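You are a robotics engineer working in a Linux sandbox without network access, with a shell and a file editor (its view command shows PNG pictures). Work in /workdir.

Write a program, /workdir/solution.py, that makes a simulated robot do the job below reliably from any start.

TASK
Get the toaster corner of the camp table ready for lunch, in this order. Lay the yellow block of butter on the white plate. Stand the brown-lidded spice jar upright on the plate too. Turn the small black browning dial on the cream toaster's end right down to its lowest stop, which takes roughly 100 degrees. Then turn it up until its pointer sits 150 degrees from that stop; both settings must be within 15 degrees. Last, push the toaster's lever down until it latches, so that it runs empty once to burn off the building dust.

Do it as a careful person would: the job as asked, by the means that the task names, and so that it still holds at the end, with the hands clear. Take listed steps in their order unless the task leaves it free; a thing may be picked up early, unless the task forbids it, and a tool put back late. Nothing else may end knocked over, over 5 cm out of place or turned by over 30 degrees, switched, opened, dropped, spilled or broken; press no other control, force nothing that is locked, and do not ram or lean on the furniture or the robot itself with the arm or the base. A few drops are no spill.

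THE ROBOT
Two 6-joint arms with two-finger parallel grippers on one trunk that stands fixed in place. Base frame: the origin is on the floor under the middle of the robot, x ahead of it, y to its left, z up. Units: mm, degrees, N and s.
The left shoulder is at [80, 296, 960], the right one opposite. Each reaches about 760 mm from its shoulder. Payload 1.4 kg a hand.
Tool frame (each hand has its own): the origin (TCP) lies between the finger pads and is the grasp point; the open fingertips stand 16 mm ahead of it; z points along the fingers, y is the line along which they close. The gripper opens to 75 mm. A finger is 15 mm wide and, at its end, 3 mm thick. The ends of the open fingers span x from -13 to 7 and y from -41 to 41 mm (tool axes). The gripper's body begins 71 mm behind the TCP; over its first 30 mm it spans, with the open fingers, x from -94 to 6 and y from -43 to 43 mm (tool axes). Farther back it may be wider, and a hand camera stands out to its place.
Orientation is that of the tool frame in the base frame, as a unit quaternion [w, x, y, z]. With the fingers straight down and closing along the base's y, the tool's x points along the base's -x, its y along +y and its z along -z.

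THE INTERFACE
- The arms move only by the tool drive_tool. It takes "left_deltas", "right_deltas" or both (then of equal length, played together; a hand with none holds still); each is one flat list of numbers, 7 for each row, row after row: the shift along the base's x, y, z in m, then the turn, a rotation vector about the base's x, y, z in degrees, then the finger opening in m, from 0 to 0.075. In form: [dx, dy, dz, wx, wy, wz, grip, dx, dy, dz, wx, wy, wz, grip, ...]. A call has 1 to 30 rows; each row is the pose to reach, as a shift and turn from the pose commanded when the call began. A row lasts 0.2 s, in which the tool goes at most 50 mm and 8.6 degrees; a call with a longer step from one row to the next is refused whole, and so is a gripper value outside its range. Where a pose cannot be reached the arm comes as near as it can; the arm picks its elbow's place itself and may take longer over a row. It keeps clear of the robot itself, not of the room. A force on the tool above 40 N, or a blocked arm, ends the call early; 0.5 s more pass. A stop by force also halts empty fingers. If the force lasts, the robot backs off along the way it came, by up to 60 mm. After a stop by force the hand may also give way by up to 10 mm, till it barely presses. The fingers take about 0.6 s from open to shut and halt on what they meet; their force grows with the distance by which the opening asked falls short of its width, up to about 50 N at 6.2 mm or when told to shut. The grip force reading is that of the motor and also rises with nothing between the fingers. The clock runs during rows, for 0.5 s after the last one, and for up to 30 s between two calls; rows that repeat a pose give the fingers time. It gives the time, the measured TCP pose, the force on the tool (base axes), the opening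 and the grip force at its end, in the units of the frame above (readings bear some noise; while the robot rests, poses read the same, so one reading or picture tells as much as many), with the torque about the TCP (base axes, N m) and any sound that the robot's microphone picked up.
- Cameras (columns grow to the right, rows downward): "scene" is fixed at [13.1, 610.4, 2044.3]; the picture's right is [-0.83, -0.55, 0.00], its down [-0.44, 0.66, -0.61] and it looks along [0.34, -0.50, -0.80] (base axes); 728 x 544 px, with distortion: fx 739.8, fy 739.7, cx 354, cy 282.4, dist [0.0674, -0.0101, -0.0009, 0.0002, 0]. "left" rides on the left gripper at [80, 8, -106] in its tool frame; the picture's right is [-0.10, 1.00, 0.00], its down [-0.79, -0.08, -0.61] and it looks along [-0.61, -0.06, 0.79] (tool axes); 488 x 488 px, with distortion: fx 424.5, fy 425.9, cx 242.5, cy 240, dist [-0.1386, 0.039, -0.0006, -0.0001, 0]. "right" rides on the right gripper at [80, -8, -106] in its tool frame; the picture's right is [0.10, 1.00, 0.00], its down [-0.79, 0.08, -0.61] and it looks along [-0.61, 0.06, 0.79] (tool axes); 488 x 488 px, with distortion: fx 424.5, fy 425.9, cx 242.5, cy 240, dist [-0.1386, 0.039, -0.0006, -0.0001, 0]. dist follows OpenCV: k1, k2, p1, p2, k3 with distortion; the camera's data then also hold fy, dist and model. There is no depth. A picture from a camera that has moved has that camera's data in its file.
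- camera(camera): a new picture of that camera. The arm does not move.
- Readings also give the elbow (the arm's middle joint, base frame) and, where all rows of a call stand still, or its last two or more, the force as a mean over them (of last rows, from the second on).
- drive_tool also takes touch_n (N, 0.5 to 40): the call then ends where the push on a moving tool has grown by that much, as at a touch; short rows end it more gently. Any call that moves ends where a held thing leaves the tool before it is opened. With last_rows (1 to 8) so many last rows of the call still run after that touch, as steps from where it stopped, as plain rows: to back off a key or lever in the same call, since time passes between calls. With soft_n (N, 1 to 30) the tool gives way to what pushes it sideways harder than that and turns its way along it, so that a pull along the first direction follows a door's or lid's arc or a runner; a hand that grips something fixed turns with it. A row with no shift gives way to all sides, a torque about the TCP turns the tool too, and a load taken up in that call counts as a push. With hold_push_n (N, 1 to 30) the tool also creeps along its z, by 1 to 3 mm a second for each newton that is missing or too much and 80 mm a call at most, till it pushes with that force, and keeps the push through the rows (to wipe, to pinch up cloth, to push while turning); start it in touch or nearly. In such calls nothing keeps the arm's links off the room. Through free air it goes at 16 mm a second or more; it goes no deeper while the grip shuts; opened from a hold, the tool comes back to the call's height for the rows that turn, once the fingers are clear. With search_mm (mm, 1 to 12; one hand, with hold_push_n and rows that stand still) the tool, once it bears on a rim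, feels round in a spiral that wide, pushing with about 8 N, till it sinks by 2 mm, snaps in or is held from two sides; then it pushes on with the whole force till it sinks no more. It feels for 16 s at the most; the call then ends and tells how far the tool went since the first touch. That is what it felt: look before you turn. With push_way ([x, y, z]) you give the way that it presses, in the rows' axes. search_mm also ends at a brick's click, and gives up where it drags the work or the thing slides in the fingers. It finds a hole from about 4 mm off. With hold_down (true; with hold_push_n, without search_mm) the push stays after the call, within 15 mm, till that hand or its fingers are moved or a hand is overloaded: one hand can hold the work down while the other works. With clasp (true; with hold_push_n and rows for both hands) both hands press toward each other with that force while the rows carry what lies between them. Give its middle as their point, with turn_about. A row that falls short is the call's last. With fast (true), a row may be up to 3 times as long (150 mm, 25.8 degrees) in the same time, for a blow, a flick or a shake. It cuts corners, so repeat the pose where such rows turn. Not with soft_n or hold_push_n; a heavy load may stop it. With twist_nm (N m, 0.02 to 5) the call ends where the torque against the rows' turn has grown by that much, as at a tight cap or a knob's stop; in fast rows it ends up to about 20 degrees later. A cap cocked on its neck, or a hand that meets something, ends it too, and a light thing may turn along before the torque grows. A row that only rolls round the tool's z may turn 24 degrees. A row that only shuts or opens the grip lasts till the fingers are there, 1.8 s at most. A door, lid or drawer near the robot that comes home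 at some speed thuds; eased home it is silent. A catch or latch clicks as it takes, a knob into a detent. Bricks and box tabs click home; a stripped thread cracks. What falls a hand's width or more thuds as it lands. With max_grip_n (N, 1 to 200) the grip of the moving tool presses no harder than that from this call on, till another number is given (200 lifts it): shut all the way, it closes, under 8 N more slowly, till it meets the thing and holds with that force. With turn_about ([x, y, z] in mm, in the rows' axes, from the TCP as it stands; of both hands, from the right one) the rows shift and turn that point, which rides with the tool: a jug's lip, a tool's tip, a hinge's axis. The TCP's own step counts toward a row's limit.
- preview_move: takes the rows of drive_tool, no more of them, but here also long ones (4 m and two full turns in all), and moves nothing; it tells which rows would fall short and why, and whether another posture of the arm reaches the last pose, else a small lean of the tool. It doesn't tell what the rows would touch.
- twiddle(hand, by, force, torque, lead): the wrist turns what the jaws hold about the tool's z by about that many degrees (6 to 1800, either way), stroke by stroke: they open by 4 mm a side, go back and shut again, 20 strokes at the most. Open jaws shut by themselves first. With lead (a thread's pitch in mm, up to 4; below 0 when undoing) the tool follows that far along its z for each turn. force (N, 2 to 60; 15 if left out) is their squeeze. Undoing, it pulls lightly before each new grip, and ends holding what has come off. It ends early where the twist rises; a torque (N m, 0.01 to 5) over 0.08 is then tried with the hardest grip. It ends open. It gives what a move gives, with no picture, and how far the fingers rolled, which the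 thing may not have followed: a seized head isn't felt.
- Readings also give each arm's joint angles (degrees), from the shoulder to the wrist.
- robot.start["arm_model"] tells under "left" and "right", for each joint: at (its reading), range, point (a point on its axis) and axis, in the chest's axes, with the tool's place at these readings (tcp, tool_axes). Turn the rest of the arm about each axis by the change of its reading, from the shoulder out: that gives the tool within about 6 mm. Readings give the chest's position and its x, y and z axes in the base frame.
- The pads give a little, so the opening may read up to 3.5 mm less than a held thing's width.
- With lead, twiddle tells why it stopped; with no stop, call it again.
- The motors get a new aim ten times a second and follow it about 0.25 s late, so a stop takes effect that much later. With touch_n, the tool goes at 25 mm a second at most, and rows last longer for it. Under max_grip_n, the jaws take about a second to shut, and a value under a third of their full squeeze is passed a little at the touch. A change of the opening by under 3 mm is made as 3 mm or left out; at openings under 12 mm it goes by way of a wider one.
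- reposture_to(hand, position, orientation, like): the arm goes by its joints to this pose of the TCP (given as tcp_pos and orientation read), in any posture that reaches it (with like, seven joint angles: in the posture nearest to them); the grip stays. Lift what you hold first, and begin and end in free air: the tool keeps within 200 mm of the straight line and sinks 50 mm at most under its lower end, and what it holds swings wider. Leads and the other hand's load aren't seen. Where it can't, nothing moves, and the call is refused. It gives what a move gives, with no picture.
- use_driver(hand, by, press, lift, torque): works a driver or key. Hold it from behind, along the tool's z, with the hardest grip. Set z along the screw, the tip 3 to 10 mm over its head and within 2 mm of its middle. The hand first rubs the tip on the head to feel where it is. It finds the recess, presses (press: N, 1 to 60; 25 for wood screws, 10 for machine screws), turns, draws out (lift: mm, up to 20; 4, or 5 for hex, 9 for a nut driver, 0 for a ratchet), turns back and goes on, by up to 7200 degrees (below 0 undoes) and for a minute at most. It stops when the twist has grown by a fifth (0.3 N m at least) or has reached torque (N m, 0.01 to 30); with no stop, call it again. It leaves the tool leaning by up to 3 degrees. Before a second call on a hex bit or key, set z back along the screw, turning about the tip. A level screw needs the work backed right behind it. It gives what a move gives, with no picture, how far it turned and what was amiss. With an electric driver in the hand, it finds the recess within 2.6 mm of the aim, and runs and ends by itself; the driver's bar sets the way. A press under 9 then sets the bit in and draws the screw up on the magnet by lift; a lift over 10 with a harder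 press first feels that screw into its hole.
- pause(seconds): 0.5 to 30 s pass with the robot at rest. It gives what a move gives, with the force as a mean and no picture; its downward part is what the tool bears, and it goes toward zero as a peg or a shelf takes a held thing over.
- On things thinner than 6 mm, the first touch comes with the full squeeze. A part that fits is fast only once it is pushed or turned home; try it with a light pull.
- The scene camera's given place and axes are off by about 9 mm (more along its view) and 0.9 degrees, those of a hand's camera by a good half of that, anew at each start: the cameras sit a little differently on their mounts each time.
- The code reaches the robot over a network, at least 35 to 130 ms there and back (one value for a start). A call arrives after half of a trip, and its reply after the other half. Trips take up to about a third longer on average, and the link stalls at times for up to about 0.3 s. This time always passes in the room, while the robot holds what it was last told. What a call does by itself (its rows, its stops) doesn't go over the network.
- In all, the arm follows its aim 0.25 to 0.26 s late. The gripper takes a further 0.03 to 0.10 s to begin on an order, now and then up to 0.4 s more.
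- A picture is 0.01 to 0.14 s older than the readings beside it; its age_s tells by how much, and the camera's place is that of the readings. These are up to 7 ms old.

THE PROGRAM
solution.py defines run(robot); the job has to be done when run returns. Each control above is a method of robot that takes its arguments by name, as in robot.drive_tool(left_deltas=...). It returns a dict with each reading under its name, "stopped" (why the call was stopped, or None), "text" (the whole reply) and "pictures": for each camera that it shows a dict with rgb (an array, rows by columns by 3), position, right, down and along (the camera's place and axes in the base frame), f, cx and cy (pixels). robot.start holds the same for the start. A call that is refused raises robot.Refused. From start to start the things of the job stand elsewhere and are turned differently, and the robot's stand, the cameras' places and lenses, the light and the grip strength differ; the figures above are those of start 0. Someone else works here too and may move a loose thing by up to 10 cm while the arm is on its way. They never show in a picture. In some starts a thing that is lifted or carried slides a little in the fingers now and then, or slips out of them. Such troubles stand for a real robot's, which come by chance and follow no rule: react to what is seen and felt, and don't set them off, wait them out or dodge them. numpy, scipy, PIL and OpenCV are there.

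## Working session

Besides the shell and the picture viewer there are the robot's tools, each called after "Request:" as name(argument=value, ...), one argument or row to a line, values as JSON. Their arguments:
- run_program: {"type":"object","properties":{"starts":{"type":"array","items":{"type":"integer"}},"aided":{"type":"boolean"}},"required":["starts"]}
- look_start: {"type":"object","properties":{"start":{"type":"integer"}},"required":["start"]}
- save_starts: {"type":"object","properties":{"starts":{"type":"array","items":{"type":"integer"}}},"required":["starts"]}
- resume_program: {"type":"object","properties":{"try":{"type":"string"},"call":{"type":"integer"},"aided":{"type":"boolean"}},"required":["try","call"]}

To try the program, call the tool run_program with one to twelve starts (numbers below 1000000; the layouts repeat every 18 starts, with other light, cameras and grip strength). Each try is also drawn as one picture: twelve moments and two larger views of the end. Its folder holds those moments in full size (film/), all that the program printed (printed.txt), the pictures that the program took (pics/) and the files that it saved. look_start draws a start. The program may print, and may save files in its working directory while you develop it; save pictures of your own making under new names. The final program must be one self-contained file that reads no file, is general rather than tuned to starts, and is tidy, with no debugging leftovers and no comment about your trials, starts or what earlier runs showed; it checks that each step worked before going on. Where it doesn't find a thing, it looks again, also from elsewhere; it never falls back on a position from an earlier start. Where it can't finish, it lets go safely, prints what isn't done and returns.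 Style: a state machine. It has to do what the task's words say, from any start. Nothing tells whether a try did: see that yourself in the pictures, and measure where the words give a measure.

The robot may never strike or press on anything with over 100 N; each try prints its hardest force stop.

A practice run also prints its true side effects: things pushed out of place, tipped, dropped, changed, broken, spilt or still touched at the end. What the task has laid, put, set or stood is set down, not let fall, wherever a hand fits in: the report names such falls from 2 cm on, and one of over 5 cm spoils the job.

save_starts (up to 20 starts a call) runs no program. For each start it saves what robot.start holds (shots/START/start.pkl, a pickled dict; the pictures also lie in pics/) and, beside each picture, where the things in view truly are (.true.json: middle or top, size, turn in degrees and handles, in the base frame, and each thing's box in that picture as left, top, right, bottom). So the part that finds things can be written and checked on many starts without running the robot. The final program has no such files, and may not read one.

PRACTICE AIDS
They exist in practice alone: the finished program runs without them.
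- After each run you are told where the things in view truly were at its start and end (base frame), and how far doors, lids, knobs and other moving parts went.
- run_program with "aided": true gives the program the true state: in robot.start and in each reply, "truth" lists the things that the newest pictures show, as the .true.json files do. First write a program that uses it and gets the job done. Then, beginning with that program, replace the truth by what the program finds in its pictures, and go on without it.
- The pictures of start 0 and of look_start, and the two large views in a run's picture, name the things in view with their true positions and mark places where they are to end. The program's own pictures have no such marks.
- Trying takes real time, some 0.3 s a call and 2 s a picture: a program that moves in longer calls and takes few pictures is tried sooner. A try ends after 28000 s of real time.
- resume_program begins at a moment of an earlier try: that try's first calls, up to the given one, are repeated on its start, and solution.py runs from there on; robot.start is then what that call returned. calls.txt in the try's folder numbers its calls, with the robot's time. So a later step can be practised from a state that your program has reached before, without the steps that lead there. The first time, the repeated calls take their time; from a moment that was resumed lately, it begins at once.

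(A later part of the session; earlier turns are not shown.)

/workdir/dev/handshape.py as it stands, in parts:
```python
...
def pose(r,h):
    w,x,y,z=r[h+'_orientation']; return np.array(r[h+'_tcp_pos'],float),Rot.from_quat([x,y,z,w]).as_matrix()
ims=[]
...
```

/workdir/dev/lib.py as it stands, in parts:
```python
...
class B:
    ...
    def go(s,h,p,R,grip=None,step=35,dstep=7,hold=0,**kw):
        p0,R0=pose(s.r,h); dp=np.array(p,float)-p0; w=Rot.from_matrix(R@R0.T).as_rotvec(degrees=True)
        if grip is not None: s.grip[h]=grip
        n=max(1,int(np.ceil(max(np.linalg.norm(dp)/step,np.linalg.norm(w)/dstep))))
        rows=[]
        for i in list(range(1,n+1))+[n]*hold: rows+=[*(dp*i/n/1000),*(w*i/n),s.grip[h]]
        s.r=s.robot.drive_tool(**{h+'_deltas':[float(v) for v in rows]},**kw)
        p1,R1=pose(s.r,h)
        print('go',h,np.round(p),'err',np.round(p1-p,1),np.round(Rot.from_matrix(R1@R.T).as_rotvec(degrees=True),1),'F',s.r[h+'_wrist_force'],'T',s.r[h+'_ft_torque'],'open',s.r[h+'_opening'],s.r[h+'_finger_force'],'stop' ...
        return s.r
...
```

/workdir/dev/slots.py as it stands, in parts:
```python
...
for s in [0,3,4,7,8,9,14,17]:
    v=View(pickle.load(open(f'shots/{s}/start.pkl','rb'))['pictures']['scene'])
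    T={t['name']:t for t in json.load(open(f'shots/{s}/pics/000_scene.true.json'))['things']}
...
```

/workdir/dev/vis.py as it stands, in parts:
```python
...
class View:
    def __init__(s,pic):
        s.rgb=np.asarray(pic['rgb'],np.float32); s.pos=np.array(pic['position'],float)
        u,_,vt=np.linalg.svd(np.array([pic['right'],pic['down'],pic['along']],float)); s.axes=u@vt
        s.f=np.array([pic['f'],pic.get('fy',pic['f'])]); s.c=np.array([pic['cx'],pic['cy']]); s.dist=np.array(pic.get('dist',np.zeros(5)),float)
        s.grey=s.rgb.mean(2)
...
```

View /workdir/dev/v.png

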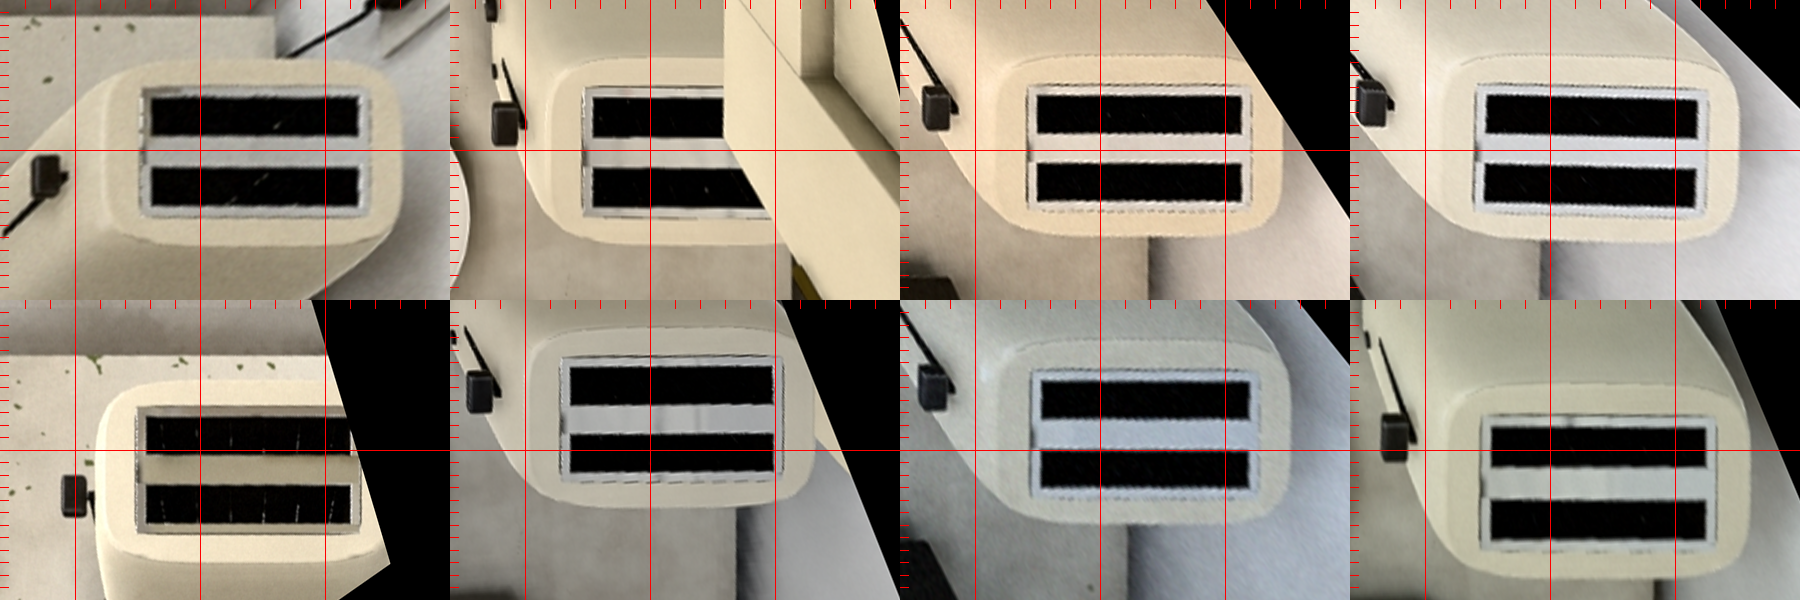

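View /workdir/dev/v2.png

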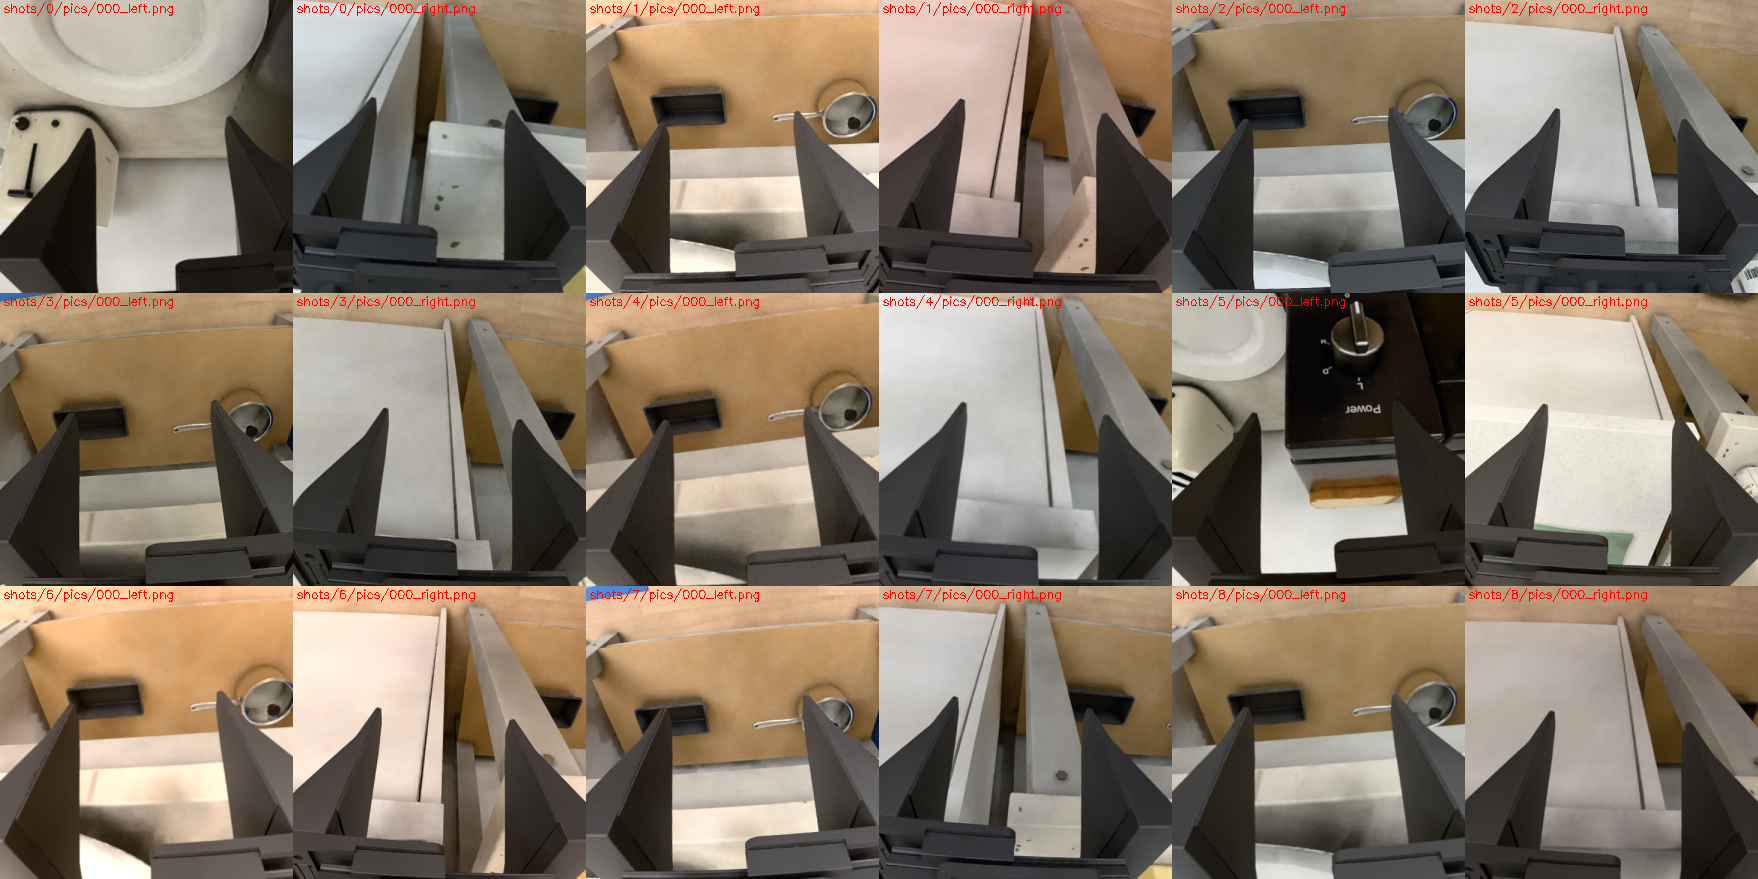

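```bash
cd /workdir; mkdir -p src; cat > src/10_head.py <<'E'
"""Gets the toaster corner ready: butter and spice jar onto the plate, dial set, lever latched.

The scene camera tells roughly where things are. The hand cameras, calibrated on their own
fingertips, guide the last stretch of each move. Units are mm and degrees, in the base frame.
"""
from dataclasses import dataclass, field, replace
from functools import cached_property
from itertools import product

import cv2
import numpy as np
from scipy.optimize import least_squares
from scipy.spatial.transform import Rotation

# ---------------------------------------------------------------------------- geometry

X, Y, Z = np.eye(3)
norm = np.linalg.norm


def turn(vector):
    """The rotation matrix of a rotation vector in degrees."""
    return Rotation.from_rotvec(np.asarray(vector, float), degrees=True).as_matrix()


def turn_vector(matrix):
    return Rotation.from_matrix(matrix).as_rotvec(degrees=True)


def wrap(angle, period=360.0):
    return (angle + period / 2) % period - period / 2


def bearing(vector):
    return np.degrees(np.arctan2(vector[1], vector[0]))


def along(angle):
    """The level unit vector with this bearing."""
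    return np.array([np.cos(np.radians(angle)), np.sin(np.radians(angle)), 0.0])


@dataclass(frozen=True, eq=False)
class Pose:
    p: np.ndarray
    R: np.ndarray = field(default_factory=lambda: np.eye(3))

    def __call__(self, points):
        return np.asarray(points) @ self.R.T + self.p

    def __mul__(self, other):
        return Pose(self(other.p), self.R @ other.R)

    def inverse(self):
        return Pose(-self.p @ self.R, self.R.T)

    def shifted(self, shift):
        return Pose(self.p + shift, self.R)

    def nudged(self, step):
        """Shifted by step[:3] and turned about its own origin by step[3:]."""
        return Pose(self.p + step[:3], turn(step[3:]) @ self.R)

    def step_to(self, other):
        return np.r_[other.p - self.p, turn_vector(other.R @ self.R.T)]

    @property
    def yaw(self):
        return bearing(self.R[:, 0])


def standing(x, y, z, yaw=0.0):
    return Pose(np.array([x, y, z], float), turn(yaw * Z))


def box(low, high, bevel=0.0):
    """The corners of a box, with its edges bevelled."""
    low, high = np.array(low, float), np.array(high, float)
    insets = bevel * (1 - np.eye(3)) if bevel else [np.zeros(3)]
    return np.array([c for d in insets for c in product(*zip(low + d, high - d))])


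def drum(axis, rings, centre=(0, 0, 0), count=28):
    """Points on a round body about a coordinate axis; rings are (place on the axis, radius)."""
    a = np.arange(count) * 2 * np.pi / count
    points = np.vstack([np.c_[np.full(count, h), r * np.cos(a), r * np.sin(a)] for h, r in rings])
    return np.roll(points, axis, axis=1) + centre


E
cat > src/20_vision.py <<'E'
# ---------------------------------------------------------------------------- the things

TABLE_Z = 880.0
WORK_LOW, WORK_HIGH = (300.0, -340.0), (760.0, 340.0)     # where loose things are looked for
BUTTER_HALF = np.array([50.0, 27.5, 18.0])
JAR_RADIUS, JAR_HEIGHT, LID_HEIGHT = 21.5, 103.0, 18.0
PLATE_RADIUS, PLATE_HEIGHT, WELL_RADIUS, WELL_HEIGHT = 134.0, 25.0, 75.0, 9.0
# The toaster's frame: origin at the foot of the dial, x into the case, z up.
DIAL_Z, DIAL_DEPTH = TABLE_Z + 38.0, 10.3
LEVER_LOW, LEVER_HIGH = np.array([-27.3, 13.5, 114.4]), np.array([-5.0, 46.5, 124.0])
LEVER_TRAVEL = 76.0


@dataclass(frozen=True, eq=False)
class Model:
    """Convex parts that stand out from their surroundings in one of a View's colour maps."""
    parts: list
    colour: str
    contrast: float     # a clear edge has at least this step in the colour map
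    margin: float       # how far inside and outside the outline the coarse search looks


DIAL_PARTS = [drum(0, [(-DIAL_DEPTH, 10.2), (1 - DIAL_DEPTH, 11.2), (0, 11.5)]),
              drum(0, [(-3.7, 5.6), (-3, 6.3), (0, 6.3)], (0, 60, 0)),
              box((-1.1, 26.5, 34.3), (-1, 33.5, 112))]
LEVER_PART = box(LEVER_LOW, LEVER_HIGH, bevel=1.8)
SLOT_PARTS = [box((52, y, 151.9), (218, y + 31, 152)) for y in (-13, 42)]

BUTTER = Model([box(-BUTTER_HALF, BUTTER_HALF, bevel=1.0)], "yellow", 0.12, 5.0)
LID = Model([drum(2, [(-9, 19.5), (7.5, 19.5), (9, 18)])], "brown", 0.12, 4.0)
PLATE = Model([drum(2, [(-2, PLATE_RADIUS), (0, PLATE_RADIUS)], count=72)], "bright", 0.06, 6.0)
TOASTER_TOP = Model(SLOT_PARTS + [LEVER_PART], "dark", 0.3, 5.0)
TOASTER_END = Model(DIAL_PARTS + [LEVER_PART], "dark", 0.3, 3.0)
CONTROLS = Model(DIAL_PARTS, "dark", 0.3, 3.0)
LEVER = Model([LEVER_PART], "dark", 0.3, 3.0)

FINGERTIP = [(7, 0, 16), (7, 2.6, 16), (-1, 0, 16), (-1, 2.6, 16), (7, 0, -6), (7, 8, -6), (-16, 0, -6)]
FINGER = [(7, 0, 16), (7, 3, 16), (-2, 0, 16), (-97, 0, -49), (-97, 0, -62), (7, 0, -62), (7, 26, -62)]


def finger_pair(points, opening):
    """Both fingers in the tool frame, from points given as (x, distance from the pad's face, z)."""
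    return [(np.array(points, float) + opening / 2 * Y) * [1, side, 1] for side in (1, -1)]


# ---------------------------------------------------------------------------- seeing

def sample(image, pixels):
    """The image's values at sub-pixel places; nan outside it."""
    grid = np.asarray(pixels, np.float32)
    values = cv2.remap(image, grid.reshape(-1, grid.shape[-2], 2), None, cv2.INTER_LINEAR,
                       borderMode=cv2.BORDER_CONSTANT, borderValue=np.nan)
    return values.reshape(grid.shape[:-1])


def lattice(*ranges):
    """All points of a grid, from one list of values for each axis."""
    return np.stack(np.meshgrid(*ranges, indexing="ij"), -1).reshape(-1, len(ranges)).astype(float)


def span(reach, step):
    return np.arange(-(reach // step), reach // step + 1) * step


class View:
    """One picture with its camera, white-balanced on the table top."""

    def __init__(self, picture, correction=None):
        u, _, vt = np.linalg.svd(np.c_[picture["right"], picture["down"], picture["along"]])
        self.camera = Pose(np.array(picture["position"], float), u @ vt)
        if correction is not None:
            self.camera = correction * self.camera
        self.focal = np.array([picture["f"], picture.get("fy", picture["f"])])
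        self.centre = np.array([picture["cx"], picture["cy"]])
        self.lens = picture.get("dist", np.zeros(5))
        rgb = cv2.GaussianBlur(np.asarray(picture["rgb"], np.float32), (0, 0), 0.7)
        self.rgb = rgb / self._table_colour(rgb)
        self.hidden = np.zeros(rgb.shape[:2], np.uint8)

    def project(self, points):
        q = (points - self.camera.p) @ self.camera.R
        depth = np.maximum(q[..., 2], 1.0)
        x, y = q[..., 0] / depth, q[..., 1] / depth
        r2 = np.minimum(x * x + y * y, 1.5)
        k1, k2, p1, p2, k3 = self.lens
        gain = 1 + r2 * (k1 + r2 * (k2 + r2 * k3))
        return np.stack([x * gain + 2 * p1 * x * y + p2 * (r2 + 2 * x * x),
                         y * gain + 2 * p2 * x * y + p1 * (r2 + 2 * y * y)], -1) * self.focal + self.centre

    def _table_colour(self, rgb):
        spots = self.project(lattice(np.arange(380, 900, 6), np.arange(-270, 270, 6), [TABLE_Z]))
        spots = spots[((spots > 0) & (spots < np.array(rgb.shape[1::-1]) - 1)).all(1)].astype(int)
        colours = rgb[spots[:, 1], spots[:, 0]]
        for candidates in (colours, rgb[::4, ::4].reshape(-1, 3)):
            pale = candidates[(candidates.min(1) > 0.62 * candidates.max(1)) & (candidates.mean(1) > 90)]
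            if len(pale) > 300:
                level = pale.mean(1, keepdims=True)
                return np.median(pale / level, axis=0) * np.median(level)
        return np.full(3, 170, np.float32)

    def hide(self, bodies):
        """Leaves what lies behind these convex bodies out of all fits."""
        for points in bodies:
            hull = cv2.convexHull(self.project(points).astype(np.int32))
            cv2.fillConvexPoly(self.hidden, hull, 1)
            cv2.polylines(self.hidden, [hull], True, 1, 5)

    def _masked(self, image):
        return np.where(self.hidden, np.nan, image).astype(np.float32)

    @cached_property
    def bright(self):
        return self._masked(self.rgb.mean(2))

    @cached_property
    def dark(self):
        return -self.bright

    @cached_property
    def yellow(self):
        r, g, b = cv2.split(self.rgb)
        return self._masked((g - b - abs(r - g)) / (np.maximum(r, g) + 0.15))

    @cached_property
    def brown(self):
        r, g, _ = cv2.split(self.rgb)
        return self._masked((r - g) / (r + 0.15))

    def outline(self, model, pose, spacing):
        """Points along the model's silhouette, in its own frame, and their outward normals in the picture."""
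        points, tangents = [], []
        for part in model.parts:
            pixels = self.project(pose(part))
            first = cv2.convexHull(pixels.astype(np.float32), returnPoints=False)[:, 0]
            second = np.roll(first, -1)
            marks = np.r_[0, np.cumsum(norm(pixels[second] - pixels[first], axis=1) + 1e-6)]
            count = int(np.clip(marks[-1] / spacing, 16, 600 / spacing))
            places = np.interp((np.arange(count) + 0.5) * marks[-1] / count, marks, np.arange(len(marks)))
            side = places.astype(int)
            tangents.append(part[second[side]] - part[first[side]])
            points.append(part[first[side]] + tangents[-1] * (places - side)[:, None])
        points, tangents = np.vstack(points), np.vstack(tangents)
        run = self.project(pose(points + 0.01 * tangents)) - self.project(pose(points))
        return points, run[:, ::-1] * [1, -1] / (norm(run, axis=1, keepdims=True) + 1e-9)

    def search(self, model, places, turns):
        """The pose, of all places and turns, whose outline shows the most contrast."""
        image = getattr(self, model.colour)
        if model.colour in ("yellow", "brown") and len(places) > 3000:
            places = places[sample(image, self.project(places)[None])[0] > model.contrast]
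        best, best_score = None, 0.0
        for R in turns if len(places) else []:
            middle = Pose(np.median(places, axis=0), R)
            points, normals = self.outline(model, middle, 8.0)
            outward = model.margin * normals @ self.camera.R.T[:2]
            inside, outside = (sample(image, self.project(places[:, None] + points @ R.T + way * outward))
                               for way in (-1, 1))
            scores = np.nan_to_num(np.clip((inside - outside) / model.contrast, -1, 1.3)).mean(1)
            if scores.max() > best_score:
                best, best_score = Pose(places[scores.argmax()], R), scores.max()
        return best

    def edges(self, model, pose, reach):
        """For each outline point: how far out the nearest clear edge is, if it has one, if it is in sight."""
        points, normals = self.outline(model, pose, 3.0)
        pixels = self.project(pose(points))
        offsets = span(reach + 2, 0.5)
        profiles = sample(getattr(self, model.colour), pixels[:, None] + normals[:, None] * offsets[:, None])
        steps = np.nan_to_num(profiles[:, :-6] - profiles[:, 6:])
        offsets = offsets[3:-3]
        peak = 1 + (steps * (1 - 0.5 * (offsets / reach) ** 2))[:, 1:-1].argmax(1)
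        before, at, after = (steps[np.arange(len(points)), peak + k] for k in (-1, 0, 1))
        found = (at > 0.4 * model.contrast) & (at >= before) & (at >= after)
        distance = offsets[peak] + 0.25 * (before - after) / np.minimum(before - 2 * at + after, -1e-6)
        visible = np.isfinite(profiles).all(1)
        return points, pixels + normals * distance[:, None], normals, distance, found & visible, visible

    def fit(self, model, pose, prior, leeway):
        """Draws the outline onto the edges; leeway is how far each of six freedoms may stray from prior."""
        scale = self.focal[0] / norm(pose.p - self.camera.p)
        for reach in np.round(np.linspace(max(1.5 * model.margin * scale, 4), 2.5, 5)):
            points, targets, normals, _, found, _ = self.edges(model, pose, reach)
            if found.sum() < 8:
                return None
            points, targets, normals = points[found], targets[found], normals[found]

            def misfit(step):
                off = ((self.project(prior.nudged(step)(points)) - targets) * normals).sum(1)
                soft = reach / 4
                return np.r_[np.sign(off) * soft * np.sqrt(np.log1p((off / soft) ** 2)), 1.5 * step / leeway]

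            pose = prior.nudged(least_squares(misfit, prior.step_to(pose), method="lm", max_nfev=60).x)
        return pose

    def locate(self, model, places, turns, leeway, least=0.55, in_sight=0.3):
        """The model's pose, or None unless enough of its outline is in sight and lies on edges."""
        rough = self.search(model, places, turns)
        pose = rough and self.fit(model, rough, rough, np.array(leeway, float))
        if pose is None:
            return None
        *_, distance, found, visible = self.edges(model, pose, 3.0)
        matched = (found & (abs(distance) < 1.5)).sum()
        self.quality = matched / max(visible.sum(), 1), visible.mean()
        return pose if matched >= least * visible.sum() and visible.mean() >= in_sight else None


def yaws(angles):
    return [turn(a * Z) for a in angles]


def table_places(z, step):
    return lattice(*(np.arange(low, high, step) for low, high in zip(WORK_LOW, WORK_HIGH)), [z])


ON_TABLE = (30, 30, 0.01, 0.01, 0.01, 15)


E
cat > dev/t_scene.py <<'E'
import sys,pickle,json,time
exec(open('src/10_head.py').read()+open('src/20_vision.py').read())
np.set_printoptions(precision=1,suppress=True,linewidth=200)
for s in map(int,sys.argv[1:]):
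    d=pickle.load(open(f'shots/{s}/start.pkl','rb')); t0=time.time(); v=View(d['pictures']['scene'])
    T={t['name']:t for t in json.load(open(f'shots/{s}/pics/000_scene.true.json'))['things']}
    out=[]
    for n,m,pl,ys,tr in [('butter',BUTTER,table_places(898,5),range(0,180,10),T['butter']['centre']),('lid',LID,table_places(974,4),[0],T['lid']['centre']),('plate',PLATE,table_places(905,6),[0],T['dinner plate']['centre']),
        ('toaster',TOASTER_TOP,lattice(np.arange(520,820,5),np.arange(-200,150,5),[918]),[-6,0,6],np.array(T['toaster lever']['handles'][0])+[14,-30,0])]:
        v.quality=(0,0); p=v.locate(m,pl,yaws(ys),ON_TABLE)
        out.append(f"{n} {None if p is None else (p.p-tr)[:2]} q{v.quality[0]:.2f}/{v.quality[1]:.2f}"+(f" y{wrap(p.yaw-T['butter']['yaw'],180):.0f}" if p and n=='butter' else f" y{p.yaw:.1f}" if p and n=='toaster' else ''))
    print(s,' | '.join(out),round(time.time()-t0,1))
E
python3 dev/t_scene.py $(seq 0 17)
cat > dev/t_finger.py <<'E'
import sys,pickle,json,time
exec(open('src/10_head.py').read()+open('src/20_vision.py').read())
np.set_printoptions(precision=2,suppress=True,linewidth=200)
def pose(r,h):
    w,x,y,z=r[h+'_orientation']; return Pose(np.array(r[h+'_tcp_pos'],float),Rotation.from_quat([x,y,z,w]).as_matrix())
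data=[]
for s in map(int,sys.argv[1:]):
    d=pickle.load(open(f'shots/{s}/start.pkl','rb'))
    for h in ['left','right']:
        v=View(d['pictures'][h]); v.camera=pose(d,h).inverse()*v.camera; data.append((s,h,v,d[h+'_opening']))
def tip(d): return [(7,0,16),(7,d[0],16),(d[1],0,16),(d[1],d[0],16),(d[4],0,-6),(d[4],d[2],-6),(d[3],0,-6)]
dd=np.array([2.6,-1,8,-16,7.]); lee=np.array([4,4,4,.4,.4,.4])
for it in range(3):
    obs=[]
    for s,h,v,g in data:
        m=Model(finger_pair(tip(dd),g),'dark',.25,1.5)
        pl=lattice(span(14,1),span(14,1),span(9,3))@v.camera.R.T
        r=v.search(m,pl,[np.eye(3)]); p=r and v.fit(m,r,Pose(np.zeros(3)),lee)
        if p is None: continue
        pts,tg,n,dist,f,vis=v.edges(m,p,3); q=(f&(abs(dist)<1.5)).mean()
        if it==2: print(s,h,Pose(np.zeros(3)).step_to(p),round(q,2))
        if q>.55: obs.append((v,g,Pose(np.zeros(3)).step_to(p),tg[f],n[f],pts[f],h))
    def sd(v,g,st,tg,d):
        P=Pose(np.zeros(3)).nudged(st); o=[]
        for part in finger_pair(tip(d),g):
            H=cv2.convexHull(v.project(P(part)).astype(np.float32),returnPoints=False)[:,0]; a=v.project(P(part))[H]; b=np.roll(a,-1,0); n=(b-a)[:,::-1]*[1,-1]; n/=norm(n,axis=1,keepdims=True)
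            o.append(((tg[:,None]-a)*n).sum(2).max(1))
        return np.min(o,0)
    def res(z): return np.concatenate([np.r_[sd(v,g,st,tg,z[:5]),st/lee*.3] for (v,g,_,tg,*_),st in zip(obs,z[5:].reshape(-1,6))])
    import scipy.sparse as sp
    S=sp.hstack([np.ones((sum(len(o[3])+6 for o in obs),5)),sp.block_diag([np.ones((len(o[3])+6,6)) for o in obs])])
    r=least_squares(res,np.r_[dd,np.concatenate([o[2] for o in obs])],jac_sparsity=S,loss='soft_l1',f_scale=.4,max_nfev=25); dd=r.x[:5]; E=r.x[5:].reshape(-1,6)
    print(len(obs),dd,np.median(abs(r.fun)),'mean',E.mean(0),'sd',E.std(0))
ims=[]
for (v,g,_,tg,*_),st in list(zip(obs,E))[:3]:
    im=cv2.resize(np.clip(v.rgb[140:300,80:420,::-1]*200,0,255).astype('uint8'),None,fx=4,fy=4,interpolation=cv2.INTER_CUBIC); P=Pose(np.zeros(3)).nudged(st)
    for u in v.project(P(v.outline(Model(finger_pair(tip(dd),g),'dark',.25,1.5),P,2.)[0])): cv2.circle(im,tuple(int(c) for c in (u-[80,140])*4+2),1,(0,0,255),-1)
    ims.append(im)
cv2.imwrite('dev/v.png',np.vstack(ims[:2]))
E
python3 dev/t_finger.py $(seq 0 17)
```

```text
0 butter [6.3 1.3] q0.62/1.00 y-0 | lid [6.4 0.2] q0.73/1.00 | plate None q0.27/1.00 | toaster [8.4 1.2] q0.75/1.00 y-0.1 0.3
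1 butter [-15.5 -29.7] q0.60/1.00 y-1 | lid None q0.42/1.00 | plate None q0.40/1.00 | toaster [-18.9 -33.6] q0.72/1.00 y-0.9 0.3
2 butter None q0.43/1.00 | lid None q0.48/1.00 | plate [-16.1 -12. ] q0.60/0.66 | toaster [-13.8  -6. ] q0.74/1.00 y1.0 0.4
3 butter [1.6 2.5] q0.79/1.00 y0 | lid [ 2.4 -0.4] q0.69/1.00 | plate [0.7 2.1] q0.81/1.00 | toaster None q0.52/1.00 0.4
4 butter None q0.45/1.00 | lid None q0.42/1.00 | plate None q0.30/1.00 | toaster [-2.8 -1.4] q0.76/1.00 y-0.0 0.4
5 butter [10.4 11.6] q0.63/1.00 y0 | lid [8.8 9. ] q0.79/1.00 | plate None q0.51/0.71 | toaster [12.9  6.8] q0.76/0.90 y-0.4 0.5
6 butter [ 5.8 14.3] q0.79/1.00 y1 | lid [ 5.4 14.2] q0.73/1.00 | plate None q0.51/1.00 | toaster [11.4 19.5] q0.87/1.00 y0.7 0.4
7 butter None q0.44/1.00 | lid [-0.5 -4.7] q0.68/1.00 | plate [-6.4 -8.9] q0.72/1.00 | toaster [-0.1 -3.1] q0.85/1.00 y1.5 0.4
8 butter None q0.40/1.00 | lid None q0.41/1.00 | plate None q0.48/0.67 | toaster [ 8.  15.4] q0.74/0.96 y0.2 0.5
9 butter None q0.48/1.00 | lid None q0.00/0.00 | plate None q0.00/0.00 | toaster [-16.2 -23.9] q0.70/1.00 y-0.3 0.4
10 butter [20.9 -5.2] q0.72/1.00 y-2 | lid [22.4 -8.3] q0.76/1.00 | plate None q0.38/1.00 | toaster [26.7 -6. ] q0.82/1.00 y-0.3 0.3
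11 butter None q0.51/1.00 | lid [ 8.5 19.1] q0.61/1.00 | plate [ 6.7 17.2] q0.79/0.88 | toaster [ 6.5 18.1] q0.81/1.00 y0.3 0.5
12 butter [-16.5  -3.5] q0.63/1.00 y1 | lid None q0.44/1.00 | plate [-20.4  -1.6] q0.93/1.00 | toaster [-16.5   0.8] q0.81/1.00 y0.8 0.3
13 butter [ 4.7 -8.4] q0.89/1.00 y0 | lid [ 5.9 -9.1] q0.86/1.00 | plate None q0.46/1.00 | toaster [11.3 -8.2] q0.82/1.00 y-0.2 0.3
14 butter None q0.53/1.00 | lid [  0.3 -12.2] q0.58/1.00 | plate [  1.5 -17. ] q0.79/1.00 | toaster [  1.  -13.2] q0.83/1.00 y0.2 0.4
15 butter None q0.24/1.00 | lid None q0.00/0.00 | plate None q0.00/0.00 | toaster [-19.2 -26.7] q0.57/1.00 y-0.9 0.3
16 butter None q0.38/1.00 | lid None q0.00/0.00 | plate [ 36.  -11.1] q0.63/1.00 | toaster [ 26.  -14.5] q0.81/0.92 y-1.0 0.4
17 butter [-7. 19.] q0.57/1.00 y0 | lid [-8.4 15.9] q0.89/1.00 | plate None q0.37/1.00 | toaster [ 0.4 25.1] q0.57/1.00 y0.1 0.5Traceback (most recent call last):
  File "/workdir/dev/t_finger.py", line 31, in <module>
    S=sp.hstack([np.ones((sum(len(o[3])+6 for o in obs),5)),sp.block_diag([np.ones((len(o[3])+6,6)) for o in obs])])
                                                            ~~~~~~~~~~~~~^^^^^^^^^^^^^^^^^^^^^^^^^^^^^^^^^^^^^^^^^
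    row = np.concatenate(row, dtype=idx_dtype)
ValueError: need at least one array to concatenate
```

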